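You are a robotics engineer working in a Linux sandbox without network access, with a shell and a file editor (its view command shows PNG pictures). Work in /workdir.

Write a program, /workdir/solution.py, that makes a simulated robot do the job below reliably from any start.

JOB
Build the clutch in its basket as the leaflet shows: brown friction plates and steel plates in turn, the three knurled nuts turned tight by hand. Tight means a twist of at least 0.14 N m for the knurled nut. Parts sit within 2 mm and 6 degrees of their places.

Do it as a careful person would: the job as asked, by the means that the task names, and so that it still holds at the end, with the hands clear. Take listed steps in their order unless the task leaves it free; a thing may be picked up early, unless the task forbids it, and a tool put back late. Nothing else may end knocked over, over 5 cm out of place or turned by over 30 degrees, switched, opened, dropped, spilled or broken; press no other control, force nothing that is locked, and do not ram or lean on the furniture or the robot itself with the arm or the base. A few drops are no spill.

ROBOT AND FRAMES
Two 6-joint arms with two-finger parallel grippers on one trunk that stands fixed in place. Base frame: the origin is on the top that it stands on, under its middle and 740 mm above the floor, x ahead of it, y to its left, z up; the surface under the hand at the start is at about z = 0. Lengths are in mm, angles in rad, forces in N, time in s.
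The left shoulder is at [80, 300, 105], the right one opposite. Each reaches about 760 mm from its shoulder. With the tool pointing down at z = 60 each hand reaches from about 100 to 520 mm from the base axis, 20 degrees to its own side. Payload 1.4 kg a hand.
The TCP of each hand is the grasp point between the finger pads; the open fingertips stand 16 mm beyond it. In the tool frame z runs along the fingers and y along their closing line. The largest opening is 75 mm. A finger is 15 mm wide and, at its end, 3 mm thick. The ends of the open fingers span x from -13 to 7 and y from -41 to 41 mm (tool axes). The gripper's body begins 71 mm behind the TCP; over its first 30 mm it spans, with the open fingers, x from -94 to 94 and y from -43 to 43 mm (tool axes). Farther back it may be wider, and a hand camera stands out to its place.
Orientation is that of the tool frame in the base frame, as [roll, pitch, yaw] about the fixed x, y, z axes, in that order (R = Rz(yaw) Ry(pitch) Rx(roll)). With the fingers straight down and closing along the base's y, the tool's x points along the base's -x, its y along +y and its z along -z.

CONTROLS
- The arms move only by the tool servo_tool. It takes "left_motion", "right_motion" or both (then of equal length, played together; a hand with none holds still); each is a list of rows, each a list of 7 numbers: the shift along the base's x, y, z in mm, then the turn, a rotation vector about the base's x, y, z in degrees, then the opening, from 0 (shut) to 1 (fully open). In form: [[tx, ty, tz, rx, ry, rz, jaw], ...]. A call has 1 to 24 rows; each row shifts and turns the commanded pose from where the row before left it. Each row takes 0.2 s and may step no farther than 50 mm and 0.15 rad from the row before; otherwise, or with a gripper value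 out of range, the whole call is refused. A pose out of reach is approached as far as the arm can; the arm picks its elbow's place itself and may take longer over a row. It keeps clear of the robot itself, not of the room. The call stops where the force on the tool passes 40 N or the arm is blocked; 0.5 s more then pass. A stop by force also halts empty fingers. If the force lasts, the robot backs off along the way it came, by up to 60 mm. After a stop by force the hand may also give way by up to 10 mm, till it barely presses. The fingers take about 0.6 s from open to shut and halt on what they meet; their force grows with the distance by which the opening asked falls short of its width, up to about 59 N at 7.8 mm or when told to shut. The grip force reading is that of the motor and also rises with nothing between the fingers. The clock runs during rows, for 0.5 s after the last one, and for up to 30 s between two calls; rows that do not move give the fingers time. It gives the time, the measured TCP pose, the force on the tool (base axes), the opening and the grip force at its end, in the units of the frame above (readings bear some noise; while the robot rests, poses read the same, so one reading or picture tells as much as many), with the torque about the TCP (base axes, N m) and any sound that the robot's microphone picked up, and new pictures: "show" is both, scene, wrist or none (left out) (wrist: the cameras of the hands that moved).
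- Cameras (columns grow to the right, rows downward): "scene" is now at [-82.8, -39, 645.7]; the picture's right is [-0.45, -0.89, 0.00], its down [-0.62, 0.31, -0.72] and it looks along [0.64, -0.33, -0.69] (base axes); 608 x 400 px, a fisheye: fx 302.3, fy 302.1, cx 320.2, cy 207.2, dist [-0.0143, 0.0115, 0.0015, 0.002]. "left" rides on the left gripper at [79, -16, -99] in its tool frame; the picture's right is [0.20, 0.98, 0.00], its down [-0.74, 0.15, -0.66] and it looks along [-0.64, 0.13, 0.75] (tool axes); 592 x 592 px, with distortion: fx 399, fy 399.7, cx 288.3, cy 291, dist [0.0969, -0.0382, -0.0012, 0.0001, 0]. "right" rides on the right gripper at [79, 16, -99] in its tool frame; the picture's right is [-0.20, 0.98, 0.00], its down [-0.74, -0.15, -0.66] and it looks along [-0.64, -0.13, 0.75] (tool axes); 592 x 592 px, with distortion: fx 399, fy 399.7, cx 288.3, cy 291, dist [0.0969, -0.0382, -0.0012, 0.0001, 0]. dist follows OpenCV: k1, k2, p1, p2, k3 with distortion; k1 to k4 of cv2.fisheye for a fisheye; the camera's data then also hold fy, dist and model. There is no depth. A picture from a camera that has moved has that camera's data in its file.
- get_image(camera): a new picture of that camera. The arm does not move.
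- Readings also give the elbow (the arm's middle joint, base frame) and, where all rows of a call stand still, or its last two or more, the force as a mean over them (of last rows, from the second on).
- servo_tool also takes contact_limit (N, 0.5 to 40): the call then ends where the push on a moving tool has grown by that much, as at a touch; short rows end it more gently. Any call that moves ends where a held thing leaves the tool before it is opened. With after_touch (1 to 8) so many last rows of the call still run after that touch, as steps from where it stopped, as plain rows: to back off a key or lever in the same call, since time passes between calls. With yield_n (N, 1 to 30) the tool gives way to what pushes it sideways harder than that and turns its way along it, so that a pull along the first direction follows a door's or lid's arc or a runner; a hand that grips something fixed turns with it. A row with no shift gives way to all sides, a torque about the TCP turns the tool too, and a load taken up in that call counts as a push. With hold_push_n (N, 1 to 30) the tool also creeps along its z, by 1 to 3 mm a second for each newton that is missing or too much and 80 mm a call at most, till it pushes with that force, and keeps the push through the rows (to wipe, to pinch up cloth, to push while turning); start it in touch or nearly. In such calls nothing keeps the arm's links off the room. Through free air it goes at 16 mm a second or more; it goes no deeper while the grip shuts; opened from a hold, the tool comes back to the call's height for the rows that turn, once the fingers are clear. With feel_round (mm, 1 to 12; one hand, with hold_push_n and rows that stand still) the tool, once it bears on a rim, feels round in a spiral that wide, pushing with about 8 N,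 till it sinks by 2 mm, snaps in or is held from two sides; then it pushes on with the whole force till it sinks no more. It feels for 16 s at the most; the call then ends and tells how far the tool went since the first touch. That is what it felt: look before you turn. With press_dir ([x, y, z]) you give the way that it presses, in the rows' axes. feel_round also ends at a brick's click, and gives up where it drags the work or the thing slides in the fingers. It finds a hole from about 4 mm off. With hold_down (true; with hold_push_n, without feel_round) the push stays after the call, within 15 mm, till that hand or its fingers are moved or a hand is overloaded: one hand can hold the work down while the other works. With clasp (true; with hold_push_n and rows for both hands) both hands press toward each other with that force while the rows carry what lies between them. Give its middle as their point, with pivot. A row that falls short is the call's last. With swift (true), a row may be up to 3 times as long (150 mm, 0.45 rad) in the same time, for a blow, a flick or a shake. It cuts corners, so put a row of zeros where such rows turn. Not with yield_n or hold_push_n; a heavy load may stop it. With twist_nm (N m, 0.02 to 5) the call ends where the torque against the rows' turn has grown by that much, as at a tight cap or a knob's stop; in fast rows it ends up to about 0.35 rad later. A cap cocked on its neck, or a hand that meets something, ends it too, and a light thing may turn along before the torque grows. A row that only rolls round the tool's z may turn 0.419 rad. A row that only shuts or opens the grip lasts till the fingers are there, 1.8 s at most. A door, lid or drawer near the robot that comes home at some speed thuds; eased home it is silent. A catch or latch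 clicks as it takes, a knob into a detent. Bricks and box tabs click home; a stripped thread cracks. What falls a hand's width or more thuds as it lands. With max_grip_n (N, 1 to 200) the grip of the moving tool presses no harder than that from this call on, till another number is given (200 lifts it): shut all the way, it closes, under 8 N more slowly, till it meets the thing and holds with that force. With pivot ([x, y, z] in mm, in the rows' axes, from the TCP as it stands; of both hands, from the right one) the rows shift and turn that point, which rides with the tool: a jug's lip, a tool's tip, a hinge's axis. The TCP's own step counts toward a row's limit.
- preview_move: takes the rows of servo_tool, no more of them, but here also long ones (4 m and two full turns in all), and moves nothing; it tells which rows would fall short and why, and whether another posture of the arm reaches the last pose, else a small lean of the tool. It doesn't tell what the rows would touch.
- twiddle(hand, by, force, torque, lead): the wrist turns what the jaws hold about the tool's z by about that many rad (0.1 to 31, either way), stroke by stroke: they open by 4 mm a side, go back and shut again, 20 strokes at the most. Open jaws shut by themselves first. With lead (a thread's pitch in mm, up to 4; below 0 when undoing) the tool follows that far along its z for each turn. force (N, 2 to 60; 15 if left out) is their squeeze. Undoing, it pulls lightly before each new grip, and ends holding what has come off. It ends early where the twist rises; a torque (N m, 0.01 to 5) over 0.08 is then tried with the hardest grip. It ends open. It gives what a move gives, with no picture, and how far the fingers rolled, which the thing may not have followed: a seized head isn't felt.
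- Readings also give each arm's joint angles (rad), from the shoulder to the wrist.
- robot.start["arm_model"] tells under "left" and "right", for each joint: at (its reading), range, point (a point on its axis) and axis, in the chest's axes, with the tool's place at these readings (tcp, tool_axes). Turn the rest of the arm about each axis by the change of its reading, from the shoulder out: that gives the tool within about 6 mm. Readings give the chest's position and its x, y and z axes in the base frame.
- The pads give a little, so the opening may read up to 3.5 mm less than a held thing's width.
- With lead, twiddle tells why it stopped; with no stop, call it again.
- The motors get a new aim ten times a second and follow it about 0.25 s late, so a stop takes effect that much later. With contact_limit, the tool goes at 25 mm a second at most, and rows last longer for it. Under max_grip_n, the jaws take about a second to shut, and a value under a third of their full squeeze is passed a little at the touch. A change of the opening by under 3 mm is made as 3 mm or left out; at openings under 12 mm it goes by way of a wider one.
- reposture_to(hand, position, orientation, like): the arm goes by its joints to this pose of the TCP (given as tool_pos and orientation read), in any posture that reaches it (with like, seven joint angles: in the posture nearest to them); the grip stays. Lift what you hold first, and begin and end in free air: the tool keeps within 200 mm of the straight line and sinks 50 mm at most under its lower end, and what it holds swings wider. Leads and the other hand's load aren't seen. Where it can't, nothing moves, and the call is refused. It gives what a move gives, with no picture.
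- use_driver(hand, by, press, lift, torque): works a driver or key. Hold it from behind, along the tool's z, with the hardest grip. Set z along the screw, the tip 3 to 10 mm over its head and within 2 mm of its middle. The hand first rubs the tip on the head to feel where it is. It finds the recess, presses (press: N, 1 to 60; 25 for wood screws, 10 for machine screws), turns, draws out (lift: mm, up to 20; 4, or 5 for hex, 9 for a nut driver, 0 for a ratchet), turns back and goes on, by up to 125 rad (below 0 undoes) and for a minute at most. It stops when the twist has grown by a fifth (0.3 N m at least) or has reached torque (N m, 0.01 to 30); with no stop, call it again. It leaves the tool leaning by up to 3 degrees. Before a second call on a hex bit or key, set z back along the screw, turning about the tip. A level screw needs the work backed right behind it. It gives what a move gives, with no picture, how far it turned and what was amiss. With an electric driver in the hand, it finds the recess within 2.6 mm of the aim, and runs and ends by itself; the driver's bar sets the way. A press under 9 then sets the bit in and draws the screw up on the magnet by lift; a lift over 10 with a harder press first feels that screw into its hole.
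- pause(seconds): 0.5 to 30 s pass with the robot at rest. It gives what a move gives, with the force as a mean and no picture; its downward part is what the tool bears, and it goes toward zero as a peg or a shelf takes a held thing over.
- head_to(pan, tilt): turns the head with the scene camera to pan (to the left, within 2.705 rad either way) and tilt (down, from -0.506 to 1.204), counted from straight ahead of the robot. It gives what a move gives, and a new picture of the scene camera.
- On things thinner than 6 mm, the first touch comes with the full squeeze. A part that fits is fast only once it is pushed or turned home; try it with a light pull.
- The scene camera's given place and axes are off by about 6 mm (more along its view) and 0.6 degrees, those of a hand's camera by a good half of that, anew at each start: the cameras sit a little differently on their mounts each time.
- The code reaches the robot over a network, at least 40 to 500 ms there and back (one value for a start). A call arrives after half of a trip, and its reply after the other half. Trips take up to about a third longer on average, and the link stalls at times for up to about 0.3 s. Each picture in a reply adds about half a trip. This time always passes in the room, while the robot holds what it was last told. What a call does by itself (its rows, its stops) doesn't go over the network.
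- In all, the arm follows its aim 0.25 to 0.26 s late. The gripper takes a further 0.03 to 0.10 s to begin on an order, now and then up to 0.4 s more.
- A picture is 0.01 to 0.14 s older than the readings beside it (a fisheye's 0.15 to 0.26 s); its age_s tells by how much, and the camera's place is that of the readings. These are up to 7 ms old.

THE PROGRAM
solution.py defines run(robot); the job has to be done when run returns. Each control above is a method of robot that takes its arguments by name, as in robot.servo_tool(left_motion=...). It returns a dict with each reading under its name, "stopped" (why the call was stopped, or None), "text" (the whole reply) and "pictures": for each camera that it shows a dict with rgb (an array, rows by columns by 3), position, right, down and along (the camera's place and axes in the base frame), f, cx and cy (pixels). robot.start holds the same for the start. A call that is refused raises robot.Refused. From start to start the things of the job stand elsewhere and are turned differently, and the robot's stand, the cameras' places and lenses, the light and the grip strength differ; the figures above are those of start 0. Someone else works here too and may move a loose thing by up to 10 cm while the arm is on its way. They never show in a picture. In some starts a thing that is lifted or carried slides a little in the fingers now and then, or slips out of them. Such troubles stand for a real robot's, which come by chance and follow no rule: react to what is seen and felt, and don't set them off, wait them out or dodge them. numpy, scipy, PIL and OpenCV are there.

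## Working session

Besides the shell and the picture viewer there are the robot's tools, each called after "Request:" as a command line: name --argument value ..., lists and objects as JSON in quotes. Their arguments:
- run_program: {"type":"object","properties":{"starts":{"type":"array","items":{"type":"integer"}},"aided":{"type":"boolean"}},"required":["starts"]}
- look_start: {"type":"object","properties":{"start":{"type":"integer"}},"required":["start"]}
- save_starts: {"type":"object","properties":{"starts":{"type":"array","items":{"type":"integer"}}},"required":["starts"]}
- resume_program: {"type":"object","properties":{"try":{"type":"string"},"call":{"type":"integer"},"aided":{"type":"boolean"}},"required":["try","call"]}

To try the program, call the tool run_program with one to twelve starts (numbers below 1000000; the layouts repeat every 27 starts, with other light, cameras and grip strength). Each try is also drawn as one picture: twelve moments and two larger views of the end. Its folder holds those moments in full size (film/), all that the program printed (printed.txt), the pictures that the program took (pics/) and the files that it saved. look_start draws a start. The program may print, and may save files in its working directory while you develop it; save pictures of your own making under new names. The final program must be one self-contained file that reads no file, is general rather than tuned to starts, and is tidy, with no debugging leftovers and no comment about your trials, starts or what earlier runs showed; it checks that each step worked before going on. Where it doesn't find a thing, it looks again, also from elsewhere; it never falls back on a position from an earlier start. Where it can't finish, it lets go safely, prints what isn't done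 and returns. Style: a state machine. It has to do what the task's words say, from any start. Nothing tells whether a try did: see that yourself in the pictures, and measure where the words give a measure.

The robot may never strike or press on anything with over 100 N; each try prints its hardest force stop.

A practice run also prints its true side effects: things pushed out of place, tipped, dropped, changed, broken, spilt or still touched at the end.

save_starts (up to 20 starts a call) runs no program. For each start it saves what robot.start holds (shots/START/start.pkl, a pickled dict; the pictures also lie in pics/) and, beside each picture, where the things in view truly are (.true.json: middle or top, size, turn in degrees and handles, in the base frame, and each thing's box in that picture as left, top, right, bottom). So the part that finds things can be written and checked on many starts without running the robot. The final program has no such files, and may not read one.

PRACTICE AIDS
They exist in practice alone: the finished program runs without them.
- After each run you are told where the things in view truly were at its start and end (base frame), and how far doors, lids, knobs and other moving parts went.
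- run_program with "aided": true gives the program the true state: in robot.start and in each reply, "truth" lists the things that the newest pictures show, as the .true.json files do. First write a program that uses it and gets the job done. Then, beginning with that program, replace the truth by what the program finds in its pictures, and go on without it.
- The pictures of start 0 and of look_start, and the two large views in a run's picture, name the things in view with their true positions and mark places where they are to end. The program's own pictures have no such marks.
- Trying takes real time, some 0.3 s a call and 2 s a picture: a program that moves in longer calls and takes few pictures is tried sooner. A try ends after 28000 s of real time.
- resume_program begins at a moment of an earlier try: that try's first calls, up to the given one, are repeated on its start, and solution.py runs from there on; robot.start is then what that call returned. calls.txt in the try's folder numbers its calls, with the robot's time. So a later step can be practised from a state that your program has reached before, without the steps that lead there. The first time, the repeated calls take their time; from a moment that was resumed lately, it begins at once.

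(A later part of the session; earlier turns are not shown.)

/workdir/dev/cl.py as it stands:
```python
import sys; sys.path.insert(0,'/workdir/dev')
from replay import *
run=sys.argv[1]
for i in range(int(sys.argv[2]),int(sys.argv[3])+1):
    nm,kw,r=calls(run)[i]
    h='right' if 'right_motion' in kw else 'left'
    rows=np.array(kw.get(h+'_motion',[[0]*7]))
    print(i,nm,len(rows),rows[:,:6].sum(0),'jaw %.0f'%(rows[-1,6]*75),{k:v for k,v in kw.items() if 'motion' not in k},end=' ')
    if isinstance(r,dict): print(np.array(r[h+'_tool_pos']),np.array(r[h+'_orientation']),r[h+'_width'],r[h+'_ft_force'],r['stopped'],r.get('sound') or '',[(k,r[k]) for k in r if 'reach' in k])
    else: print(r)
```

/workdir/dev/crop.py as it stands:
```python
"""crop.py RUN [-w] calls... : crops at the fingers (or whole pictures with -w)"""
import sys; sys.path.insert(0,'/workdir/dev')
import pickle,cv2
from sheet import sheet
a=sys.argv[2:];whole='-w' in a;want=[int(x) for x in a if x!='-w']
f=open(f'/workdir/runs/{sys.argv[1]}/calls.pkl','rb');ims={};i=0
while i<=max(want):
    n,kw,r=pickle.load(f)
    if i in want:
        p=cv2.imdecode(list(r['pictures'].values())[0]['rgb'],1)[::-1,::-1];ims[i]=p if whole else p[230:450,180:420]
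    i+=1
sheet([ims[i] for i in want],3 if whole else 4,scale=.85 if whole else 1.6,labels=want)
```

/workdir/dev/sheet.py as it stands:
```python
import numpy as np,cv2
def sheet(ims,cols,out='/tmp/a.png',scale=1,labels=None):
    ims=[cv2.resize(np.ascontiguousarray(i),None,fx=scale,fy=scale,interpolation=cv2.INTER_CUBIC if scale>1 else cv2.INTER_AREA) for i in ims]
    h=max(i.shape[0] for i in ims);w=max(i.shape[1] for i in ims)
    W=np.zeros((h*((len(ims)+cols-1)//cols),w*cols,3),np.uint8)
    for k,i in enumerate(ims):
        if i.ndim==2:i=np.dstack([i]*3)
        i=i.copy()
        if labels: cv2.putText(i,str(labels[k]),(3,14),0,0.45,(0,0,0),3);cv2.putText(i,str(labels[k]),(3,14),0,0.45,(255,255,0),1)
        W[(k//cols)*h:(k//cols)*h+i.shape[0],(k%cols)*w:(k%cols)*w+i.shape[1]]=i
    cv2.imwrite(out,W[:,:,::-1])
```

Request:
run_program --starts '[262,289,316,203,230,257,201,193,196,198,200,212]' --aided true

```text
start 262: the program ran to its end; ended at 2000 s after 1037 calls; force stops 0; side effects: none; picture: runs/025_start262/film.png
truly, at the start (base frame, mm): friction plate middle [220.0, -232.0, 3.0], turned -52.0 degrees; steel clutch plate middle [555.0, -513.0, 13.0], turned -41.0 degrees; friction plate middle [456.0, -415.0, 14.0], turned -51.0 degrees; steel clutch plate middle [322.0, -81.0, 13.0], turned -33.0 degrees; friction plate middle [124.0, -81.0, 14.0], turned -57.0 degrees; steel clutch plate middle [555.0, -315.0, 13.0], turned -25.0 degrees; friction plate middle [223.0, 18.0, 14.0], turned -63.0 degrees; pressure plate middle [730.0, -433.0, 16.0], turned 47.0 degrees; release bearing middle [331.0, -410.0, 5.0], turned -152.0 degrees; lifter pin middle [795.0, -350.0, 7.0], turned 136.0 degrees; clutch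 spring middle [147.0, 148.0, 14.0], turned 99.0 degrees; clutch spring middle [74.0, 108.0, 14.0], turned -48.0 degrees; clutch spring middle [316.0, 170.0, 14.0], turned -89.0 degrees; knurled nut middle [679.0, -274.0, 19.0], turned 152.0 degrees; knurled nut middle [758.0, -247.0, 7.0], turned 58.0 degrees; clutch basket middle [417.0, -219.0, 55.0], turned -45.0 degrees
truly, at the end (base frame, mm): friction plate middle [417.0, -219.0, 53.0], turned -167.0 degrees; friction plate middle [417.0, -219.0, 43.0], turned 14.0 degrees; friction plate middle [417.0, -219.0, 48.0], turned -47.0 degrees; friction plate middle [418.0, -219.0, 38.0], turned -47.0 degrees; pressure plate middle [417.0, -219.0, 65.0], turned 72.0 degrees; release bearing middle [417.0, -220.0, 75.0], turned -88.0 degrees; lifter pin middle [417.0, -220.0, 81.0], turned 78.0 degrees; clutch spring middle [392.0, -211.0, 75.0], turned 62.0 degrees; spring retainer middle [436.0, -200.0, 91.0], turned -67.0 degrees; spring retainer middle [392.0, -212.0, 91.0], turned -46.0 degrees; clutch spring middle [423.0, -245.0, 75.0], turned 170.0 degrees; spring retainer middle [424.0, -245.0, 91.0], turned -76.0 degrees; knurled nut middle [436.0, -201.0, 100.0], turned 107.0 degrees; knurled nut middle [392.0, -212.0, 100.0], turned -160.0 degrees; knurled nut middle [423.0, -245.0, 100.0], turned 66.0 degrees; clutch basket middle [417.0, -219.0, 55.0], turned -47.0 degrees
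T: the fingers did not get round the lifter pin
T: the spring retainer has slid in the fingers
calls 1037 cpu 266 MB 166 todo 0 troubles [1, 2]

start 289: the program ran to its end; ended at 1431 s after 635 calls; force stops 0; side effects: none; picture: runs/025_start289/film.png
truly, at the start (base frame, mm): friction plate middle [220.0, -232.0, 3.0], turned -52.0 degrees; steel clutch plate middle [555.0, -513.0, 13.0], turned -41.0 degrees; friction plate middle [456.0, -415.0, 14.0], turned -51.0 degrees; steel clutch plate middle [322.0, -81.0, 13.0], turned -33.0 degrees; friction plate middle [124.0, -81.0, 14.0], turned -57.0 degrees; steel clutch plate middle [555.0, -315.0, 13.0], turned -25.0 degrees; friction plate middle [223.0, 18.0, 14.0], turned -63.0 degrees; pressure plate middle [730.0, -433.0, 16.0], turned 47.0 degrees; release bearing middle [331.0, -410.0, 5.0], turned -152.0 degrees; lifter pin middle [795.0, -350.0, 7.0], turned 136.0 degrees; clutch spring middle [147.0, 148.0, 14.0], turned 99.0 degrees; clutch spring middle [74.0, 108.0, 14.0], turned -48.0 degrees; clutch spring middle [316.0, 170.0, 14.0], turned -89.0 degrees; knurled nut middle [474.0, -114.0, 7.0], turned 84.0 degrees; knurled nut middle [679.0, -274.0, 19.0], turned 152.0 degrees; knurled nut middle [758.0, -247.0, 7.0], turned 58.0 degrees
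truly, at the end (base frame, mm): friction plate middle [417.0, -219.0, 53.0], turned -105.0 degrees; pressure plate middle [416.0, -219.0, 65.0], turned 75.0 degrees; release bearing middle [416.0, -219.0, 75.0], turned -85.0 degrees; lifter pin middle [346.0, -447.0, 10.0], turned -114.0 degrees; clutch spring middle [147.0, 148.0, 14.0], turned 99.0 degrees; clutch spring middle [74.0, 108.0, 14.0], turned -48.0 degrees; clutch spring middle [316.0, 170.0, 14.0], turned -89.0 degrees; knurled nut middle [474.0, -114.0, 7.0], turned 84.0 degrees; clutch basket middle [417.0, -219.0, 55.0], turned -45.0 degrees
T: the friction plate is not in the fingers as it should be
T: the fingers missed the lifter pin
T: the fingers did not get round the lifter pin
T: the lifter pin is not in the fingers as it should be
Not done: 1 x lifter pin, 3 x spring, 3 x spring retainer, 3 x knurled nut
calls 635 cpu 205 MB 163 todo 10 troubles [1, 1, 2, 1]

start 316: the program ran to its end; ended at 2026 s after 907 calls; force stops 0; side effects: none; picture: runs/025_start316/film.png
truly, at the start (base frame, mm): friction plate middle [220.0, -232.0, 3.0], turned -52.0 degrees; steel clutch plate middle [555.0, -513.0, 13.0], turned -41.0 degrees; friction plate middle [456.0, -415.0, 14.0], turned -51.0 degrees; steel clutch plate middle [322.0, -81.0, 13.0], turned -33.0 degrees; friction plate middle [124.0, -81.0, 14.0], turned -57.0 degrees; steel clutch plate middle [555.0, -315.0, 13.0], turned -25.0 degrees; friction plate middle [223.0, 18.0, 14.0], turned -63.0 degrees; pressure plate middle [730.0, -433.0, 16.0], turned 47.0 degrees; release bearing middle [331.0, -410.0, 5.0], turned -152.0 degrees; lifter pin middle [795.0, -350.0, 7.0], turned 136.0 degrees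; clutch spring middle [147.0, 148.0, 14.0], turned 99.0 degrees; clutch spring middle [74.0, 108.0, 14.0], turned -48.0 degrees; clutch spring middle [316.0, 170.0, 14.0], turned -89.0 degrees; knurled nut middle [679.0, -274.0, 19.0], turned 152.0 degrees; knurled nut middle [758.0, -247.0, 7.0], turned 58.0 degrees; clutch basket middle [417.0, -219.0, 55.0], turned -45.0 degrees
truly, at the end (base frame, mm): friction plate middle [417.0, -219.0, 53.0], turned -166.0 degrees; friction plate middle [417.0, -219.0, 43.0], turned 13.0 degrees; friction plate middle [417.0, -219.0, 48.0], turned -46.0 degrees; friction plate middle [417.0, -219.0, 38.0], turned -47.0 degrees; pressure plate middle [417.0, -220.0, 65.0], turned 72.0 degrees; release bearing middle [417.0, -220.0, 75.0], turned -87.0 degrees; clutch spring middle [392.0, -211.0, 75.0], turned 60.0 degrees; spring retainer middle [391.0, -211.0, 91.0], turned -53.0 degrees; clutch spring middle [436.0, -201.0, 75.0], turned 39.0 degrees; spring retainer middle [436.0, -201.0, 91.0], turned -61.0 degrees; clutch spring middle [424.0, -246.0, 75.0], turned 170.0 degrees; spring retainer middle [423.0, -246.0, 91.0], turned -77.0 degrees; knurled nut middle [392.0, -212.0, 100.0], turned 101.0 degrees; knurled nut middle [436.0, -201.0, 100.0], turned 161.0 degrees; knurled nut middle [423.0, -245.0, 100.0], turned 62.0 degrees; clutch basket middle [417.0, -219.0, 55.0], turned -47.0 degrees
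T: the nut has not taken its thread
calls 907 cpu 177 MB 162 todo 0 troubles [1]

start 203: the program ran to its end; ended at 1707 s after 790 calls; force stops 0; side effects: none; picture: runs/025_start203/film.png
truly, at the start (base frame, mm): friction plate middle [257.0, -304.0, 2.0], turned -42.0 degrees; steel clutch plate middle [555.0, -513.0, 13.0], turned -41.0 degrees; friction plate middle [456.0, -414.0, 14.0], turned -51.0 degrees; steel clutch plate middle [322.0, -81.0, 13.0], turned -33.0 degrees; friction plate middle [124.0, -81.0, 14.0], turned -57.0 degrees; steel clutch plate middle [555.0, -315.0, 13.0], turned -25.0 degrees; friction plate middle [226.0, 21.0, 14.0], turned -62.0 degrees; pressure plate middle [613.0, -483.0, 19.0], turned 166.0 degrees; lifter pin middle [759.0, -298.0, 10.0], turned 174.0 degrees; clutch spring middle [85.0, 29.0, 14.0], turned -98.0 degrees; spring retainer middle [361.0, 28.0, 22.0], turned -45.0 degrees; clutch spring middle [399.0, 59.0, 14.0], turned -89.0 degrees; clutch spring middle [316.0, 228.0, 14.0], turned -157.0 degrees; knurled nut middle [571.0, -152.0, 7.0], turned 85.0 degrees; knurled nut middle [546.0, -222.0, 7.0], turned -169.0 degrees; knurled nut middle [749.0, -242.0, 7.0], turned -68.0 degrees
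truly, at the end (base frame, mm): friction plate middle [417.0, -219.0, 53.0], turned -47.0 degrees; friction plate middle [418.0, -220.0, 43.0], turned -106.0 degrees; friction plate middle [417.0, -219.0, 48.0], turned -167.0 degrees; friction plate middle [417.0, -220.0, 38.0], turned -167.0 degrees; pressure plate middle [416.0, -220.0, 65.0], turned -167.0 degrees; release bearing middle [416.0, -220.0, 75.0], turned 79.0 degrees; lifter pin middle [416.0, -220.0, 81.0], turned -163.0 degrees; clutch spring middle [436.0, -202.0, 75.0], turned 25.0 degrees; spring retainer middle [437.0, -201.0, 91.0], turned -37.0 degrees; clutch spring middle [392.0, -211.0, 75.0], turned -123.0 degrees; spring retainer middle [423.0, -245.0, 91.0], turned -51.0 degrees; clutch spring middle [423.0, -244.0, 75.0], turned 100.0 degrees; spring retainer middle [392.0, -211.0, 91.0], turned 4.0 degrees; knurled nut middle [392.0, -212.0, 100.0], turned 113.0 degrees; knurled nut middle [436.0, -201.0, 100.0], turned -177.0 degrees; knurled nut middle [423.0, -245.0, 100.0], turned -50.0 degrees
T: the fingers did not get round the steel plate
T: the steel plate is not in the fingers as it should be
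calls 790 cpu 193 MB 157 todo 0 troubles [1, 1]

start 230: the program ran to its end; ended at 1278 s after 735 calls; force stops 0; side effects: none; picture: runs/025_start230/film.png
truly, at the start (base frame, mm): friction plate middle [257.0, -304.0, 2.0], turned -42.0 degrees; steel clutch plate middle [555.0, -513.0, 13.0], turned -41.0 degrees; friction plate middle [456.0, -414.0, 14.0], turned -51.0 degrees; steel clutch plate middle [322.0, -81.0, 13.0], turned -33.0 degrees; friction plate middle [124.0, -81.0, 14.0], turned -57.0 degrees; steel clutch plate middle [555.0, -315.0, 13.0], turned -25.0 degrees; friction plate middle [226.0, 21.0, 14.0], turned -62.0 degrees; pressure plate middle [613.0, -483.0, 19.0], turned 166.0 degrees; lifter pin middle [759.0, -298.0, 10.0], turned 174.0 degrees; clutch spring middle [85.0, 29.0, 14.0], turned -98.0 degrees; clutch spring middle [399.0, 59.0, 14.0], turned -89.0 degrees; clutch spring middle [316.0, 228.0, 14.0], turned -157.0 degrees; knurled nut middle [571.0, -152.0, 7.0], turned 85.0 degrees; knurled nut middle [546.0, -222.0, 7.0], turned -169.0 degrees; knurled nut middle [749.0, -242.0, 7.0], turned -68.0 degrees; clutch basket middle [417.0, -219.0, 55.0], turned -45.0 degrees
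truly, at the end (base frame, mm): friction plate middle [417.0, -220.0, 53.0], turned -46.0 degrees; friction plate middle [418.0, -219.0, 43.0], turned -106.0 degrees; friction plate middle [417.0, -218.0, 48.0], turned -167.0 degrees; friction plate middle [418.0, -219.0, 38.0], turned -166.0 degrees; pressure plate middle [417.0, -220.0, 65.0], turned -167.0 degrees; release bearing middle [418.0, -220.0, 75.0], turned 78.0 degrees; lifter pin middle [417.0, -220.0, 81.0], turned -165.0 degrees; spring retainer middle [437.0, -200.0, 91.0], turned 114.0 degrees; clutch spring middle [392.0, -212.0, 75.0], turned -123.0 degrees; spring retainer middle [392.0, -211.0, 91.0], turned -179.0 degrees; clutch spring middle [424.0, -245.0, 75.0], turned 85.0 degrees; spring retainer middle [424.0, -245.0, 91.0], turned 149.0 degrees; knurled nut middle [392.0, -212.0, 100.0], turned 180.0 degrees; knurled nut middle [436.0, -201.0, 100.0], turned -171.0 degrees; knurled nut middle [423.0, -245.0, 100.0], turned -41.0 degrees; clutch basket middle [417.0, -219.0, 55.0], turned -47.0 degrees
T: the fingers did not get round the knurled nut
calls 735 cpu 116 MB 159 todo 0 troubles [1]

start 257: the program ran to its end; ended at 1227 s after 693 calls; force stops 0; side effects: none; picture: runs/025_start257/film.png
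truly, at the start (base frame, mm): friction plate middle [257.0, -304.0, 2.0], turned -42.0 degrees; steel clutch plate middle [555.0, -513.0, 13.0], turned -41.0 degrees; friction plate middle [456.0, -414.0, 14.0], turned -51.0 degrees; steel clutch plate middle [322.0, -81.0, 13.0], turned -33.0 degrees; friction plate middle [124.0, -81.0, 14.0], turned -57.0 degrees; steel clutch plate middle [555.0, -315.0, 13.0], turned -25.0 degrees; friction plate middle [226.0, 21.0, 14.0], turned -62.0 degrees; pressure plate middle [613.0, -483.0, 19.0], turned 166.0 degrees; lifter pin middle [759.0, -298.0, 10.0], turned 174.0 degrees; clutch spring middle [85.0, 29.0, 14.0], turned -98.0 degrees; clutch spring middle [399.0, 59.0, 14.0], turned -89.0 degrees; clutch spring middle [316.0, 228.0, 14.0], turned -157.0 degrees; knurled nut middle [571.0, -152.0, 7.0], turned 85.0 degrees; knurled nut middle [749.0, -242.0, 7.0], turned -68.0 degrees; clutch basket middle [417.0, -219.0, 55.0], turned -45.0 degrees; leaflet middle [635.0, 13.0, 133.0], turned -47.0 degrees
truly, at the end (base frame, mm): friction plate middle [417.0, -219.0, 53.0], turned -46.0 degrees; friction plate middle [418.0, -220.0, 43.0], turned -107.0 degrees; friction plate middle [417.0, -219.0, 48.0], turned -166.0 degrees; friction plate middle [418.0, -220.0, 38.0], turned -167.0 degrees; pressure plate middle [418.0, -219.0, 65.0], turned -167.0 degrees; release bearing middle [418.0, -220.0, 75.0], turned 29.0 degrees; lifter pin middle [417.0, -220.0, 81.0], turned -164.0 degrees; spring retainer middle [437.0, -201.0, 91.0], turned -52.0 degrees; clutch spring middle [392.0, -211.0, 75.0], turned -123.0 degrees; spring retainer middle [392.0, -211.0, 91.0], turned 0.0 degrees; clutch spring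 middle [423.0, -245.0, 75.0], turned 100.0 degrees; spring retainer middle [424.0, -244.0, 91.0], turned -45.0 degrees; knurled nut middle [392.0, -212.0, 100.0], turned 174.0 degrees; knurled nut middle [436.0, -201.0, 100.0], turned 111.0 degrees; knurled nut middle [423.0, -245.0, 100.0], turned -59.0 degrees; clutch basket middle [417.0, -219.0, 55.0], turned -47.0 degrees
T: the fingers did not get round the knurled nut
calls 693 cpu 153 MB 158 todo 0 troubles [1]

start 201: the program ran to its end; ended at 1346 s after 630 calls; force stops 0; side effects: none; picture: runs/025_start201/film.png
truly, at the start (base frame, mm): friction plate middle [180.0, 65.0, 14.0], turned -90.0 degrees; steel clutch plate middle [180.0, -405.0, 13.0], turned -86.0 degrees; friction plate middle [181.0, -268.0, 26.0], turned -98.0 degrees; steel clutch plate middle [320.0, 65.0, 13.0], turned -78.0 degrees; friction plate middle [180.0, 205.0, 14.0], turned -102.0 degrees; steel clutch plate middle [320.0, -265.0, 13.0], turned -70.0 degrees; friction plate middle [320.0, 205.0, 14.0], turned -108.0 degrees; pressure plate middle [259.0, -329.0, 19.0], turned 69.0 degrees; release bearing middle [407.0, -271.0, 17.0], turned -157.0 degrees; clutch spring middle [535.0, 273.0, 14.0], turned -65.0 degrees; clutch spring middle [473.0, 4.0, 14.0], turned 84.0 degrees; clutch spring middle [463.0, 350.0, 14.0], turned -54.0 degrees; knurled nut middle [404.0, -181.0, 9.0], turned -29.0 degrees; knurled nut middle [521.0, -297.0, 7.0], turned 177.0 degrees; clutch basket middle [290.0, -100.0, 55.0], turned -90.0 degrees; leaflet middle [606.0, -38.0, 133.0], turned -92.0 degrees
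truly, at the end (base frame, mm): friction plate middle [290.0, -100.0, 38.0], turned -152.0 degrees; friction plate middle [290.0, -100.0, 53.0], turned -152.0 degrees; friction plate middle [290.0, -100.0, 43.0], turned -91.0 degrees; friction plate middle [290.0, -100.0, 48.0], turned -152.0 degrees; pressure plate middle [290.0, -100.0, 65.0], turned 28.0 degrees; release bearing middle [290.0, -100.0, 75.0], turned -168.0 degrees; lifter pin middle [290.0, -100.0, 81.0], turned 87.0 degrees; clutch spring middle [277.0, -76.0, 75.0], turned -124.0 degrees; spring retainer middle [317.0, -100.0, 91.0], turned -110.0 degrees; clutch spring middle [316.0, -101.0, 75.0], turned 173.0 degrees; spring retainer middle [276.0, -122.0, 91.0], turned 124.0 degrees; clutch spring middle [276.0, -122.0, 75.0], turned -157.0 degrees; spring retainer middle [277.0, -77.0, 91.0], turned -150.0 degrees; knurled nut middle [276.0, -123.0, 100.0], turned -84.0 degrees; knurled nut middle [316.0, -101.0, 100.0], turned 73.0 degrees; knurled nut middle [277.0, -77.0, 100.0], turned -76.0 degrees
T: the fingers did not get round the friction plate
calls 630 cpu 142 MB 156 todo 0 troubles [1]

start 193: the program ran to its end; ended at 1045 s after 615 calls; force stops 0; side effects: none; picture: runs/025_start193/film.png
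truly, at the start (base frame, mm): friction plate middle [260.0, -291.0, 2.0], turned -51.0 degrees; steel clutch plate middle [555.0, -513.0, 13.0], turned -41.0 degrees; friction plate middle [456.0, -414.0, 14.0], turned -51.0 degrees; steel clutch plate middle [322.0, -81.0, 13.0], turned -33.0 degrees; friction plate middle [124.0, -81.0, 14.0], turned -57.0 degrees; steel clutch plate middle [555.0, -315.0, 13.0], turned -25.0 degrees; friction plate middle [223.0, 18.0, 14.0], turned -63.0 degrees; pressure plate middle [631.0, -450.0, 23.0], turned -171.0 degrees; release bearing middle [471.0, -398.0, 14.0], turned -17.0 degrees; clutch spring middle [442.0, 28.0, 14.0], turned 0.0 degrees; clutch spring middle [388.0, 189.0, 14.0], turned -76.0 degrees; clutch spring middle [225.0, 209.0, 14.0], turned 66.0 degrees; knurled nut middle [471.0, -117.0, 7.0], turned -144.0 degrees; knurled nut middle [613.0, -254.0, 19.0], turned 31.0 degrees; clutch basket middle [417.0, -219.0, 55.0], turned -45.0 degrees; leaflet middle [624.0, 31.0, 133.0], turned -44.0 degrees
truly, at the end (base frame, mm): friction plate middle [417.0, -219.0, 53.0], turned 13.0 degrees; friction plate middle [417.0, -219.0, 43.0], turned -46.0 degrees; friction plate middle [417.0, -219.0, 48.0], turned -47.0 degrees; friction plate middle [417.0, -220.0, 38.0], turned -107.0 degrees; pressure plate middle [417.0, -219.0, 65.0], turned -167.0 degrees; release bearing middle [417.0, -219.0, 75.0], turned -15.0 degrees; lifter pin middle [417.0, -219.0, 81.0], turned -164.0 degrees; clutch spring middle [436.0, -200.0, 75.0], turned -29.0 degrees; spring retainer middle [392.0, -212.0, 91.0], turned -97.0 degrees; clutch spring middle [424.0, -245.0, 75.0], turned 170.0 degrees; spring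 retainer middle [436.0, -201.0, 91.0], turned -61.0 degrees; clutch spring middle [393.0, -212.0, 75.0], turned 5.0 degrees; spring retainer middle [423.0, -245.0, 91.0], turned -150.0 degrees; knurled nut middle [436.0, -201.0, 100.0], turned -107.0 degrees; knurled nut middle [392.0, -212.0, 100.0], turned 123.0 degrees; knurled nut middle [423.0, -245.0, 100.0], turned 42.0 degrees
calls 615 cpu 86 MB 157 todo 0 troubles []

start 196: the program ran to its end; ended at 1426 s after 745 calls; force stops 0; side effects: none; picture: runs/025_start196/film.png
truly, at the start (base frame, mm): friction plate middle [221.0, -342.0, 2.0], turned -62.0 degrees; steel clutch plate middle [555.0, -513.0, 13.0], turned -41.0 degrees; friction plate middle [456.0, -414.0, 14.0], turned -51.0 degrees; steel clutch plate middle [322.0, -81.0, 13.0], turned -33.0 degrees; friction plate middle [124.0, -81.0, 14.0], turned -57.0 degrees; steel clutch plate middle [555.0, -315.0, 13.0], turned -25.0 degrees; friction plate middle [223.0, 18.0, 14.0], turned -63.0 degrees; pressure plate middle [684.0, -470.0, 18.0], turned 29.0 degrees; release bearing middle [653.0, -592.0, 5.0], turned 174.0 degrees; clutch spring middle [123.0, 104.0, 14.0], turned -55.0 degrees; clutch spring middle [410.0, 163.0, 14.0], turned 141.0 degrees; clutch spring middle [278.0, 267.0, 14.0], turned 12.0 degrees; leaflet middle [659.0, -5.0, 133.0], turned -45.0 degrees
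truly, at the end (base frame, mm): friction plate middle [417.0, -220.0, 53.0], turned 13.0 degrees; friction plate middle [416.0, -218.0, 43.0], turned -47.0 degrees; friction plate middle [418.0, -220.0, 48.0], turned -46.0 degrees; friction plate middle [417.0, -219.0, 38.0], turned -107.0 degrees; pressure plate middle [417.0, -219.0, 65.0], turned 73.0 degrees; release bearing middle [417.0, -219.0, 75.0], turned -133.0 degrees; lifter pin middle [417.0, -219.0, 81.0], turned 0.0 degrees; spring retainer middle [391.0, -211.0, 91.0], turned -98.0 degrees; clutch spring middle [393.0, -212.0, 75.0], turned 100.0 degrees; clutch spring middle [423.0, -244.0, 75.0], turned -102.0 degrees; spring retainer middle [423.0, -245.0, 91.0], turned -150.0 degrees; knurled nut middle [436.0, -201.0, 100.0], turned -22.0 degrees; knurled nut middle [423.0, -245.0, 100.0], turned -16.0 degrees; knurled nut middle [392.0, -212.0, 100.0], turned -145.0 degrees; clutch basket middle [417.0, -219.0, 55.0], turned -47.0 degrees
T: the friction plate is not in the fingers as it should be
calls 745 cpu 185 MB 155 todo 0 troubles [1]

start 198: the program ran to its end; ended at 1753 s after 738 calls; force stops 0; side effects: none; picture: runs/025_start198/film.png
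truly, at the start (base frame, mm): friction plate middle [180.0, 65.0, 14.0], turned -90.0 degrees; steel clutch plate middle [180.0, -405.0, 13.0], turned -86.0 degrees; friction plate middle [180.0, -265.0, 14.0], turned -96.0 degrees; steel clutch plate middle [320.0, 65.0, 13.0], turned -78.0 degrees; friction plate middle [180.0, 205.0, 14.0], turned -102.0 degrees; steel clutch plate middle [320.0, -265.0, 13.0], turned -70.0 degrees; friction plate middle [320.0, 205.0, 14.0], turned -108.0 degrees; pressure plate middle [272.0, -346.0, 19.0], turned 65.0 degrees; release bearing middle [404.0, -56.0, 5.0], turned -1.0 degrees; clutch spring middle [369.0, 378.0, 14.0], turned 145.0 degrees; clutch spring middle [541.0, 158.0, 14.0], turned 76.0 degrees; clutch spring middle [557.0, 330.0, 14.0], turned -155.0 degrees; knurled nut middle [425.0, -130.0, 7.0], turned 98.0 degrees; knurled nut middle [390.0, -276.0, 10.0], turned 32.0 degrees; knurled nut middle [425.0, -315.0, 17.0], turned -90.0 degrees; clutch basket middle [290.0, -100.0, 55.0], turned -90.0 degrees
truly, at the end (base frame, mm): friction plate middle [290.0, -100.0, 38.0], turned -90.0 degrees; friction plate middle [290.0, -99.0, 48.0], turned -90.0 degrees; friction plate middle [290.0, -100.0, 43.0], turned 30.0 degrees; steel clutch plate middle [289.0, -100.0, 51.0], turned -90.0 degrees; friction plate middle [296.0, -104.0, 62.0], turned -81.0 degrees; pressure plate middle [240.0, -549.0, 10.0], turned -24.0 degrees; release bearing middle [404.0, -56.0, 5.0], turned -1.0 degrees; lifter pin middle [354.0, -518.0, 10.0], turned -107.0 degrees; clutch spring middle [369.0, 378.0, 14.0], turned 145.0 degrees; clutch spring middle [541.0, 158.0, 14.0], turned 76.0 degrees; spring retainer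 middle [425.0, 65.0, 22.0], turned -90.0 degrees; clutch spring middle [557.0, 330.0, 14.0], turned -155.0 degrees; spring retainer middle [425.0, 15.0, 22.0], turned -90.0 degrees; knurled nut middle [425.0, -130.0, 7.0], turned 98.0 degrees; knurled nut middle [390.0, -276.0, 10.0], turned 32.0 degrees; knurled nut middle [425.0, -315.0, 17.0], turned -90.0 degrees
T: the friction plate is not in the fingers as it should be
T: the friction plate does not sit in its place
No friction plate is to be found
Not done: 1 x friction plate, 1 x pressure plate, 1 x release bearing, 1 x lifter pin, 3 x spring, 3 x spring retainer, 3 x knurled nut
calls 738 cpu 462 MB 157 todo 13 troubles [1, 1]

start 200: the program ran to its end; ended at 1244 s after 635 calls; force stops 0; side effects: none; picture: runs/025_start200/film.png
truly, at the start (base frame, mm): friction plate middle [125.0, -38.0, 2.0], turned -91.0 degrees; steel clutch plate middle [180.0, -405.0, 13.0], turned -86.0 degrees; friction plate middle [180.0, -265.0, 14.0], turned -96.0 degrees; steel clutch plate middle [320.0, 65.0, 13.0], turned -78.0 degrees; friction plate middle [180.0, 205.0, 14.0], turned -102.0 degrees; steel clutch plate middle [320.0, -265.0, 13.0], turned -70.0 degrees; friction plate middle [320.0, 205.0, 14.0], turned -108.0 degrees; pressure plate middle [299.0, -370.0, 20.0], turned -87.0 degrees; release bearing middle [159.0, -162.0, 5.0], turned -21.0 degrees; lifter pin middle [384.0, -449.0, 7.0], turned -90.0 degrees; clutch spring middle [519.0, 227.0, 14.0], turned 23.0 degrees; spring retainer middle [425.0, 115.0, 22.0], turned -90.0 degrees; clutch spring middle [273.0, 314.0, 14.0], turned -9.0 degrees; clutch spring middle [403.0, -130.0, 14.0], turned 94.0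 degrees; knurled nut middle [440.0, -139.0, 7.0], turned 74.0 degrees; knurled nut middle [399.0, -79.0, 7.0], turned 77.0 degrees
truly, at the end (base frame, mm): friction plate middle [290.0, -100.0, 38.0], turned -152.0 degrees; steel clutch plate middle [290.0, -99.0, 50.0], turned -31.0 degrees; friction plate middle [290.0, -99.0, 48.0], turned -91.0 degrees; steel clutch plate middle [289.0, -100.0, 45.0], turned -122.0 degrees; friction plate middle [289.0, -100.0, 43.0], turned -152.0 degrees; friction plate middle [290.0, -100.0, 53.0], turned -91.0 degrees; pressure plate middle [289.0, -100.0, 65.0], turned -92.0 degrees; release bearing middle [290.0, -100.0, 75.0], turned -54.0 degrees; lifter pin middle [290.0, -101.0, 81.0], turned 115.0 degrees; clutch spring middle [276.0, -123.0, 75.0], turned -49.0 degrees; spring retainer middle [276.0, -122.0, 91.0], turned -130.0 degrees; clutch spring middle [278.0, -76.0, 75.0], turned -61.0 degrees; spring retainer middle [277.0, -76.0, 91.0], turned 43.0 degrees; clutch spring middle [316.0, -100.0, 75.0], turned 88.0 degrees; spring retainer middle [317.0, -100.0, 91.0], turned 8.0 degrees; knurled nut middle [277.0, -77.0, 100.0], turned 41.0 degrees
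calls 635 cpu 113 MB 158 todo 0 troubles []

start 212: the program ran to its end; ended at 1159 s after 613 calls; force stops 0; side effects: none; picture: runs/025_start212/film.png
truly, at the start (base frame, mm): friction plate middle [180.0, 65.0, 14.0], turned -90.0 degrees; steel clutch plate middle [180.0, -405.0, 13.0], turned -86.0 degrees; friction plate middle [180.0, -265.0, 14.0], turned -96.0 degrees; steel clutch plate middle [320.0, 65.0, 13.0], turned -78.0 degrees; friction plate middle [180.0, 205.0, 14.0], turned -102.0 degrees; steel clutch plate middle [320.0, -265.0, 13.0], turned -70.0 degrees; friction plate middle [320.0, 205.0, 14.0], turned -108.0 degrees; pressure plate middle [285.0, -376.0, 19.0], turned 30.0 degrees; release bearing middle [305.0, -280.0, 14.0], turned 88.0 degrees; clutch spring middle [465.0, 351.0, 14.0], turned 12.0 degrees; clutch spring middle [547.0, 259.0, 14.0], turned 142.0 degrees; clutch spring middle [404.0, -154.0, 14.0], turned 112.0 degrees; knurled nut middle [449.0, -155.0, 7.0], turned 130.0 degrees; knurled nut middle [480.0, -301.0, 7.0], turned -18.0 degrees; knurled nut middle [385.0, -355.0, 7.0], turned -84.0 degrees; clutch basket middle [290.0, -100.0, 55.0], turned -90.0 degrees
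truly, at the end (base frame, mm): friction plate middle [290.0, -101.0, 38.0], turned -152.0 degrees; friction plate middle [290.0, -100.0, 53.0], turned -32.0 degrees; friction plate middle [290.0, -99.0, 43.0], turned -92.0 degrees; friction plate middle [290.0, -100.0, 48.0], turned -152.0 degrees; pressure plate middle [291.0, -100.0, 65.0], turned 28.0 degrees; release bearing middle [291.0, -100.0, 75.0], turned 60.0 degrees; lifter pin middle [290.0, -100.0, 81.0], turned 154.0 degrees; clutch spring middle [276.0, -122.0, 75.0], turned -91.0 degrees; spring retainer middle [277.0, -122.0, 91.0], turned -120.0 degrees; clutch spring middle [278.0, -77.0, 75.0], turned 83.0 degrees; spring retainer middle [278.0, -76.0, 91.0], turned -78.0 degrees; clutch spring middle [317.0, -101.0, 75.0], turned 110.0 degrees; spring retainer middle [317.0, -100.0, 91.0], turned 173.0 degrees; knurled nut middle [277.0, -77.0, 100.0], turned 102.0 degrees; knurled nut middle [276.0, -123.0, 100.0], turned 25.0 degrees; knurled nut middle [316.0, -101.0, 100.0], turned -48.0 degrees
calls 613 cpu 126 MB 158 todo 0 troubles []
```

```bash
cd /workdir; cat dev/lg.sh; grep -E "== (rake|grasp|put_down|finish)|TROUBLE|raking" runs/025_start289/log.txt | grep -A200 -m1 "pin" | cut -c1-170
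```

```text
#!/bin/bash
# lg.sh run [from call] [to call]
awk -v a=${2:-0} -v b=${3:-99999} '/^#/{n=substr($1,2)+0} n>=a&&n<=b' /workdir/runs/$1/log.txt | grep -v " kit " | sed -E 's/^#([0-9]+) t[0-9]+ c[0-9]+ +/\1 /; s/ +/ /g' | grep -v "perceive . + - ~ $" | cut -c1-${W:-210}
#221 t486 c86 == rake pin(175.2,-357.7,7.6 t90 y-170)s1.7TRUE(174.7,-359.9,7.0 t90 y91 z[-1.0, 16.0]) 
#221 t486 c87    raking ('(177.4,-362.8,20.3 t124 y26)', '(175.2,-349.0,23.2 t124 y26)', array([-0.09,  1.31,  0.57,  0.25,  1.75,  1.68]))
#228 t498 c88 == rake pin(174.3,-353.6,7.5 t90 y-170)s1.7TRUE(174.7,-355.7,7.0 t90 y94 z[-3.0, 18.0]) 
#228 t498 c88    raking ('(177.9,-361.4,18.9 t124 y26)', '(175.5,-347.6,21.9 t124 y26)', array([-0.09,  1.29,  0.6 ,  0.23,  1.75,  1.68]))
#237 t518 c88 == rake pin(174.0,-349.7,7.5 t90 y-173)s1.6TRUE(174.7,-350.0,7.0 t90 y94 z[-1.0, 16.0]) 
#237 t518 c89    raking ('(176.8,-357.7,18.9 t124 y19)', '(176.9,-343.7,21.9 t124 y19)', array([-0.06,  1.28,  0.62,  0.25,  1.88,  1.78]))
#247 t543 c89 == rake pin(173.2,-343.0,7.5 t90 y-170)s1.7TRUE(172.5,-343.7,8.0 t90 y95 z[-3.0, 18.0]) 
#247 t543 c90    raking ('(176.2,-350.6,18.9 t124 y19)', '(175.9,-336.7,21.9 t124 y19)', array([-0.05,  1.23,  0.72,  0.21,  1.88,  1.78]))
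#257 t569 c91 == rake pin(169.8,-338.7,7.5 t90 y-167)s1.9TRUE(169.7,-339.4,8.0 t90 y96 z[-3.0, 18.0]) 
#257 t569 c91    raking ('(175.2,-347.4,19.3 t124 y42)', '(174.7,-333.6,21.9 t124 y42)', array([-0.14,  1.26,  0.67,  0.19,  1.49,  1.5 ]))
#266 t593 c92 == rake pin(168.0,-333.6,7.5 t90 y-164)s1.7TRUE(168.3,-333.8,7.0 t90 y99 z[-1.0, 16.0]) 
#266 t593 c93    raking ('(172.8,-337.1,22.3 t124 y-108)', '(156.2,-340.8,22.2 t124 y-108)', array([-0.11,  1.17,  0.82,  0.2 ,  1.09, -1.94]))
#281 t630 c97 == rake pin(167.9,-332.2,7.5 t90 y61)s1.4TRUE(167.6,-333.0,8.0 t90 y-75 z[0.0, 15.0]) 
#281 t630 c98    raking ('(173.6,-337.2,21.6 t124 y-108)', '(156.6,-339.6,21.9 t124 y-108)', array([-0.11,  1.17,  0.82,  0.2 ,  1.09, -1.94]))
#290 t647 c100 == rake pin(167.8,-331.5,7.5 t90 y174)s1.3TRUE(168.3,-332.3,7.0 t90 y-66 z[-1.0, 16.0]) 
#290 t647 c103    raking ('(173.2,-336.6,21.4 t124 y-108)', '(165.7,-336.6,21.9 t124 y-108)', array([-0.11,  1.17,  0.83,  0.2 ,  1.09, -1.94]))
#297 t662 c103 == rake pin(167.6,-330.7,7.5 t90 y-171)s0.8TRUE(167.6,-331.6,8.0 t90 y-60 z[-2.0, 17.0]) 
#297 t662 c106    raking ('(174.3,-336.5,20.9 t130 y-108)', '(166.3,-336.0,21.8 t130 y-108)', array([-0.1 ,  1.28,  0.54,  0.48,  1.14, -1.98]))
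#310 t690 c108 == rake pin(167.4,-330.8,7.6 t91 y-152)s1.1TRUE(167.6,-331.6,8.0 t90 y-55 z[-2.0, 18.0]) 
#310 t690 c111    raking ('(174.1,-336.8,20.6 t130 y-108)', '(165.7,-336.1,21.8 t130 y-108)', array([-0.1 ,  1.27,  0.55,  0.48,  1.14, -1.98]))
#323 t722 c112 == rake pin(167.1,-330.3,7.6 t91 y-145)s1.1TRUE(166.9,-330.9,7.0 t90 y-51 z[-3.0, 18.0]) 
#323 t722 c116    raking ('(175.0,-336.7,19.6 t130 y-108)', '(166.1,-335.7,21.2 t130 y-108)', array([-0.1 ,  1.28,  0.53,  0.48,  1.14, -1.98]))
#336 t756 c118 == rake pin(167.3,-329.4,7.6 t91 y-143)s1.1TRUE(167.6,-330.2,7.0 t90 y-46 z[-3.0, 18.0]) 
#336 t756 c121    raking ('(175.3,-335.9,19.5 t130 y-108)', '(166.2,-334.8,21.2 t130 y-108)', array([-0.1 ,  1.27,  0.55,  0.47,  1.14, -1.98]))
#349 t790 c123 == rake pin(167.2,-329.5,7.7 t91 y-136)s1.1TRUE(167.6,-330.2,7.0 t90 y-43 z[-3.0, 18.0]) 
#349 t790 c127    raking ('(175.2,-335.9,19.1 t130 y-108)', '(165.4,-334.7,21.2 t130 y-108)', array([-0.1 ,  1.27,  0.55,  0.47,  1.14, -1.98]))
#361 t818 c130 == rake pin(171.2,-332.6,7.5 t90 y126)s1.2TRUE(171.8,-333.0,8.0 t90 y-221 z[-1.0, 16.0]) 
#361 t818 c134    raking ('(171.4,-335.1,21.5 t130 y-138)', '(171.7,-327.1,22.8 t130 y-138)', array([ 0.02,  1.27,  0.56,  0.38,  1.61, -1.55]))
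#378 t858 c137 == rake pin(167.7,-329.2,7.5 t90 y151)s1.3TRUE(168.3,-329.5,8.0 t90 y-41 z[-2.0, 17.0]) 
#378 t858 c146    raking ('(177.8,-335.1,16.9 t124 y42)', '(178.3,-299.3,21.9 t124 y42)', array([-0.13,  1.21,  0.78,  0.13,  1.49,  1.5 ]))
#387 t892 c147 == rake pin(169.5,-305.0,7.6 t90 y149)s2.0TRUE(169.7,-305.5,8.0 t90 y-47 z[-3.0, 18.0]) 
#387 t892 c147    raking ('(178.6,-311.5,16.3 t130 y44)', '(177.5,-289.2,21.1 t130 y44)', array([-0.11,  1.17,  0.78,  0.28,  1.49,  1.5 ]))
#397 t918 c148 == rake pin(166.6,-290.8,7.6 t91 y155)s2.0TRUE(166.9,-292.7,7.0 t90 y-47 z[-1.0, 16.0]) 
#397 t918 c149    raking ('(172.9,-300.0,15.8 t136 y-136)', '(163.0,-290.0,20.8 t136 y-136)', array([ 0.06,  1.18,  0.69,  0.45,  1.61, -1.54]))
#407 t936 c151 == rake pin(168.1,-288.3,7.6 t90 y-120)s1.7TRUE(168.3,-289.9,8.0 t90 y-32 z[-3.0, 18.0]) 
#407 t936 c152    raking ('(179.1,-292.3,16.6 t130 y45)', '(181.2,-243.2,23.0 t130 y45)', array([-0.09,  1.09,  0.94,  0.19,  1.49,  1.5 ]))
#424 t980 c155 == rake pin(170.2,-251.7,7.6 t91 y-134)s2.0TRUE(170.4,-252.4,7.0 t90 y-45 z[-1.0, 16.0]) 
#424 t980 c156    raking ('(176.3,-260.5,16.2 t136 y-133)', '(174.5,-244.2,20.9 t136 y-133)', array([ 0.1 ,  1.02,  1.01,  0.3 ,  1.61, -1.54]))
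#437 t1014 c159 == rake pin(169.1,-241.0,7.5 t90 y49)s2.0TRUE(169.7,-241.8,7.0 t90 y-223 z[-1.0, 16.0]) 
#437 t1014 c160    raking ('(174.9,-248.9,16.6 t136 y-132)', '(173.1,-233.3,20.8 t136 y-132)', array([ 0.12,  0.97,  1.09,  0.26,  1.61, -1.54]))
#451 t1046 c164 == grasp pin(163.3,-236.9,11.0 t34 y111)s1.9TRUE(166.2,-236.9,8.0 t90 y-221 z[-3.0, 18.0]) 
#456 t1053 c164 !! TROUBLE the fingers missed the lifter pin
#466 t1075 c168 == rake pin(174.5,-244.7,7.5 t90 y-122)s2.0TRUE(175.4,-244.7,8.0 t90 y-34 z[-2.0, 17.0]) 
#466 t1075 c168    raking ('(182.9,-253.2,15.1 t136 y-132)', '(180.9,-226.3,20.9 t136 y-132)', array([ 0.12,  1.02,  1.  ,  0.3 ,  1.61, -1.53]))
#474 t1094 c169 == rake pin(169.9,-222.9,7.6 t90 y-126)s2.2TRUE(168.3,-223.4,8.0 t90 y-218 z[-2.0, 18.0]) 
#474 t1094 c171    raking ('(173.9,-228.7,18.7 t136 y-131)', '(172.8,-220.0,20.9 t136 y-131)', array([ 0.14,  0.91,  1.21,  0.21,  1.61, -1.53]))
#481 t1109 c172 == rake pin(165.8,-220.6,7.6 t90 y-124)s2.2TRUE(166.2,-221.3,7.0 t90 y-216 z[-3.0, 18.0]) 
#481 t1109 c173    raking ('(173.8,-229.7,16.0 t130 y-154)', '(164.0,-206.8,21.2 t130 y-154)', array([ 0.22,  1.02,  1.05,  0.22,  1.97, -1.21]))
#489 t1126 c174 == rake pin(166.0,-204.1,7.6 t91 y-113)s1.7TRUE(166.2,-204.4,7.0 t90 y-205 z[-1.0, 16.0]) 
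#489 t1126 c175    raking ('(176.7,-211.8,15.2 t130 y-130)', '(174.5,-163.0,21.3 t130 y-130)', array([ 0.17,  0.84,  1.43, -0.06,  1.63, -1.53]))
#497 t1142 c175 == rake pin(164.5,-164.3,7.6 t91 y-109)s2.2TRUE(164.8,-164.8,7.0 t90 y-202 z[-1.0, 16.0]) 
#497 t1142 c176    raking ('(174.8,-170.9,15.8 t130 y-127)', '(170.9,-122.8,21.3 t130 y-127)', array([ 0.23,  0.74,  1.6 , -0.13,  1.63, -1.53]))
#506 t1160 c177 == rake pin(164.1,-128.4,7.5 t90 y-106)s1.9TRUE(164.0,-128.7,7.0 t90 y-198 z[-1.0, 16.0]) 
#506 t1160 c178    raking ('(175.3,-134.9,14.4 t136 y-124)', '(169.5,-87.4,20.9 t136 y-124)', array([ 0.28,  0.7 ,  1.6 ,  0.02,  1.63, -1.52]))
#523 t1198 c184 == grasp pin(164.5,-91.6,7.6 t90 y-108)s1.9TRUE(164.0,-93.3,7.0 t90 y-198 z[-3.0, 18.0]) 
#533 t1218 c185 == put_down  
#540 t1230 c187 == grasp pin(-133.4,-45.8,7.5 t90 y-54)s2.2TRUE(-133.6,-46.0,7.0 t90 y-54 z[-1.0, 16.0]) 
#544 t1236 c187 !! TROUBLE the fingers did not get round the lifter pin
#548 t1247 c189 == grasp pin(-132.9,-44.6,7.5 t90 y-54)s2.5TRUE(-133.6,-46.0,7.0 t90 y-54 z[-1.0, 16.0]) 
#556 t1259 c189 !! TROUBLE the lifter pin is not in the fingers as it should be
#564 t1276 c191 == rake pin(-144.0,-74.9,10.3 t179 y1)s2.2TRUE(-144.2,-75.0,10.0 t180 y8 z[0.0, 21.0]) 
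#564 t1276 c192    raking ('(-143.7,-79.3,27.2 t130 y-149)', '(-166.9,-40.8,27.2 t130 y-149)', array([-0.03, -0.25,  2.84, -0.36,  1.74, -1.45]))
#575 t1301 c193 == rake pin(-163.0,-44.3,10.3 t179 y1)s2.2TRUE(-163.3,-44.5,10.0 t180 y9 z[0.0, 21.0]) 
#575 t1301 c194    raking ('(-162.6,-48.8,27.3 t130 y-149)', '(-173.0,-31.6,27.3 t130 y-149)', array([ 0.02, -0.46,  2.96, -0.26,  1.77, -1.42]))
#582 t1318 c195 == rake pin(-172.3,-29.8,10.3 t179 y1)s2.2TRUE(-171.8,-30.4,10.0 t180 y9 z[0.0, 21.0]) 
#582 t1318 c195    raking ('(-174.2,-33.8,27.3 t130 y-179)', '(-175.0,11.2,27.3 t130 y-179)', array([ 0.27, -0.2 ,  2.72,  0.04,  2.28, -0.75]))
#589 t1336 c196 == rake pin(-174.3,10.9,10.3 t179 y1)s2.2TRUE(-174.7,10.6,10.0 t180 y8 z[0.0, 21.0]) 
#589 t1336 c196    raking ('(-168.6,10.5,26.8 t136 y66)', '(-209.7,28.8,26.8 t136 y66)', array([-0.72, -0.34,  2.73,  0.31,  0.91,  0.59]))
#598 t1357 c199 == grasp pin(-189.0,16.8,7.6 t90 y161)s2.3TRUE(-190.2,16.3,7.0 t90 y68 z[-3.0, 18.0]) 
#604 t1371 c199 == put_down  
#611 t1384 c201 == grasp pin(-170.1,-67.4,7.5 t90 y-149)s2.2TRUE(-169.7,-67.9,8.0 t90 y-62 z[-1.0, 16.0]) 
#615 t1389 c201 !! TROUBLE the fingers did not get round the lifter pin
#619 t1401 c204 == grasp pin(-169.6,-66.6,7.5 t90 y25)s2.5TRUE(-169.7,-67.9,8.0 t90 y-62 z[-1.0, 16.0]) 
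#629 t1420 c205 == put_down  
#634 t1428 c205 == finish  
```

```bash
cd /workdir; grep -n -B14 -A14 "TROUBLE" runs/025_start198/log.txt | grep -v "  kit " | cut -c1-230 | head -70
```

```text
178-#150 t273 c52    seated S 0.72 n0 (-0.6,0.4,50.5 t0 y-0) off [-0.6 0.4 -0.0|-0.2 -0.0 -0.1] TRUE(-1.0,0.0,51.0 t0 y-90 z[50.0, 52.0]) turn -0.0
179-#150 t273 c52 == choose  todo13
180-#150 t273 c52 == inspect F(30.0,305.0,13.6 t0 y42)s1.2TRUE(30.0,305.0,14.0 t0 y-108 z[12.0, 15.0]) 
181-#150 t273 c53    plan F(30.0,305.0,13.6 t0 y42)s1.2 r cost 12.2 slant 30 w19 held [ 4.75 48.   16.03] q [1.03 0.86 1.01 0.77 1.68 0.22] -> seat (0.0,0.0,64.0 t0 y60)
183-#152 t278 c55    perceive r +  -  ~ 
184-#152 t278 c55 == grasp F(29.6,304.5,14.2 t0 y42)s1.7TRUE(30.0,305.0,14.0 t0 y-108 z[12.0, 15.0]) 
185-#156 t284 c55    grip 0 -> 17.4 tool (58.8,266.2,27.2 t150 y-138)
187-#158 t287 c56    weigh True 0.65 [2.9 -0.1 5.1|5.1 0.5 -3.0] part (28.5,303.2,51.8 t6 y42) w16.8 F [-0.4 -1.4 -1.5] TRUE(29.0,304.0,51.0 t6 y-108 z[41.0, 61.0])
188-#158 t287 c56 == carry  
189-#159 t290 c56 == insert  
190-#160 t290 c56    CUT stopped in row 1 (right hand): the held thing left the tool; the commanded pose is now the measured one
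192:#160 t290 c56 !! TROUBLE the friction plate is not in the fingers as it should be
193-#160 t290 c56 == recover  
194-#160 t290 c56 == check  
196-#161 t291 c56    seated F 0.32 n0 (-0.7,0.4,51.3 t1 y-3) off [-0.7 0.4 -1.7|-1.0 0.7 -2.6] TRUE(0.0,1.0,48.0 t0 y-90 z[46.0, 50.0]) turn -0.0
198-#163 t294 c57    seated F 0.27 n0 (-0.2,-0.4,54.1 t7 y-3) off [-0.2 -0.4 1.1|3.1 -6.5 -2.7] TRUE(0.0,1.0,48.0 t0 y-90 z[46.0, 50.0]) turn -0.1
200-#165 t296 c58    seated F 0.26 n0 (0.4,-2.0,63.9 t6 y1) off [0.4 -2.0 10.9|0.8 5.8 1.0] TRUE(6.0,-4.0,62.0 t5 y-81 z[54.0, 70.0]) turn 0.1
201:#165 t296 c58 !! TROUBLE the friction plate does not sit in its place
202-#165 t296 c58 == recover  
203-#166 t298 c58 == choose  todo13
204-#166 t298 c58 == search  
206-#168 t301 c60    perceive r +  -  ~ 
207-#168 t301 c60 == choose  todo13
208-#168 t301 c60 == search  
210-#170 t306 c64    perceive r +  -  ~ 
211-#170 t306 c64 == choose  todo13
212-#170 t306 c64 == search  
214-#172 t312 c66    perceive r +  -  ~ 
215-#172 t312 c66 == choose  todo13
```

```bash
cd /workdir; python dev/crop.py 025_start198 -w 161 163 165; python dev/cl.py 025_start198 158 162 | cut -c1-400
```

```text
158 servo_tool 1 [0. 0. 0. 0. 0. 0.] jaw 0 {'show': 'wrist'} [350.5 164.6  73.6] [ 3.13  0.51 -2.37] 16.8 [-0.4, -1.4, -1.5] None  []
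159 servo_tool 11 [ -17.1  -292.19   54.44    4.74    3.45   17.75] jaw 0 {} [ 335.1 -125.9  132.4] [ 3.03  0.55 -2.11] 0.0 [0.9, 0.6, 1.2] None  []
160 servo_tool 1 [0. 0. 0. 0. 0. 0.] jaw 0 {'show': 'wrist'} [ 335.  -125.8  132.4] [ 3.03  0.55 -2.11] 0.0 [0.9, 1.6, 1.2] stopped in row 1 (right hand): the held thing left the tool; the commanded pose is now the measured one  []
161 servo_tool 1 [0. 0. 0. 0. 0. 0.] jaw 0 {'show': 'wrist'} [ 334.8 -125.5  132.4] [ 3.03  0.55 -2.11] 0.0 [0.2, 0.0, -0.5] None  []
162 servo_tool 5 [-59.86  16.84  -9.75 -15.84 -10.96   8.65] jaw 75 {} [ 276.  -107.4  122.4] [-2.94  0.36 -1.82] 75.0 [2.7, 2.6, 3.7] None  []
```

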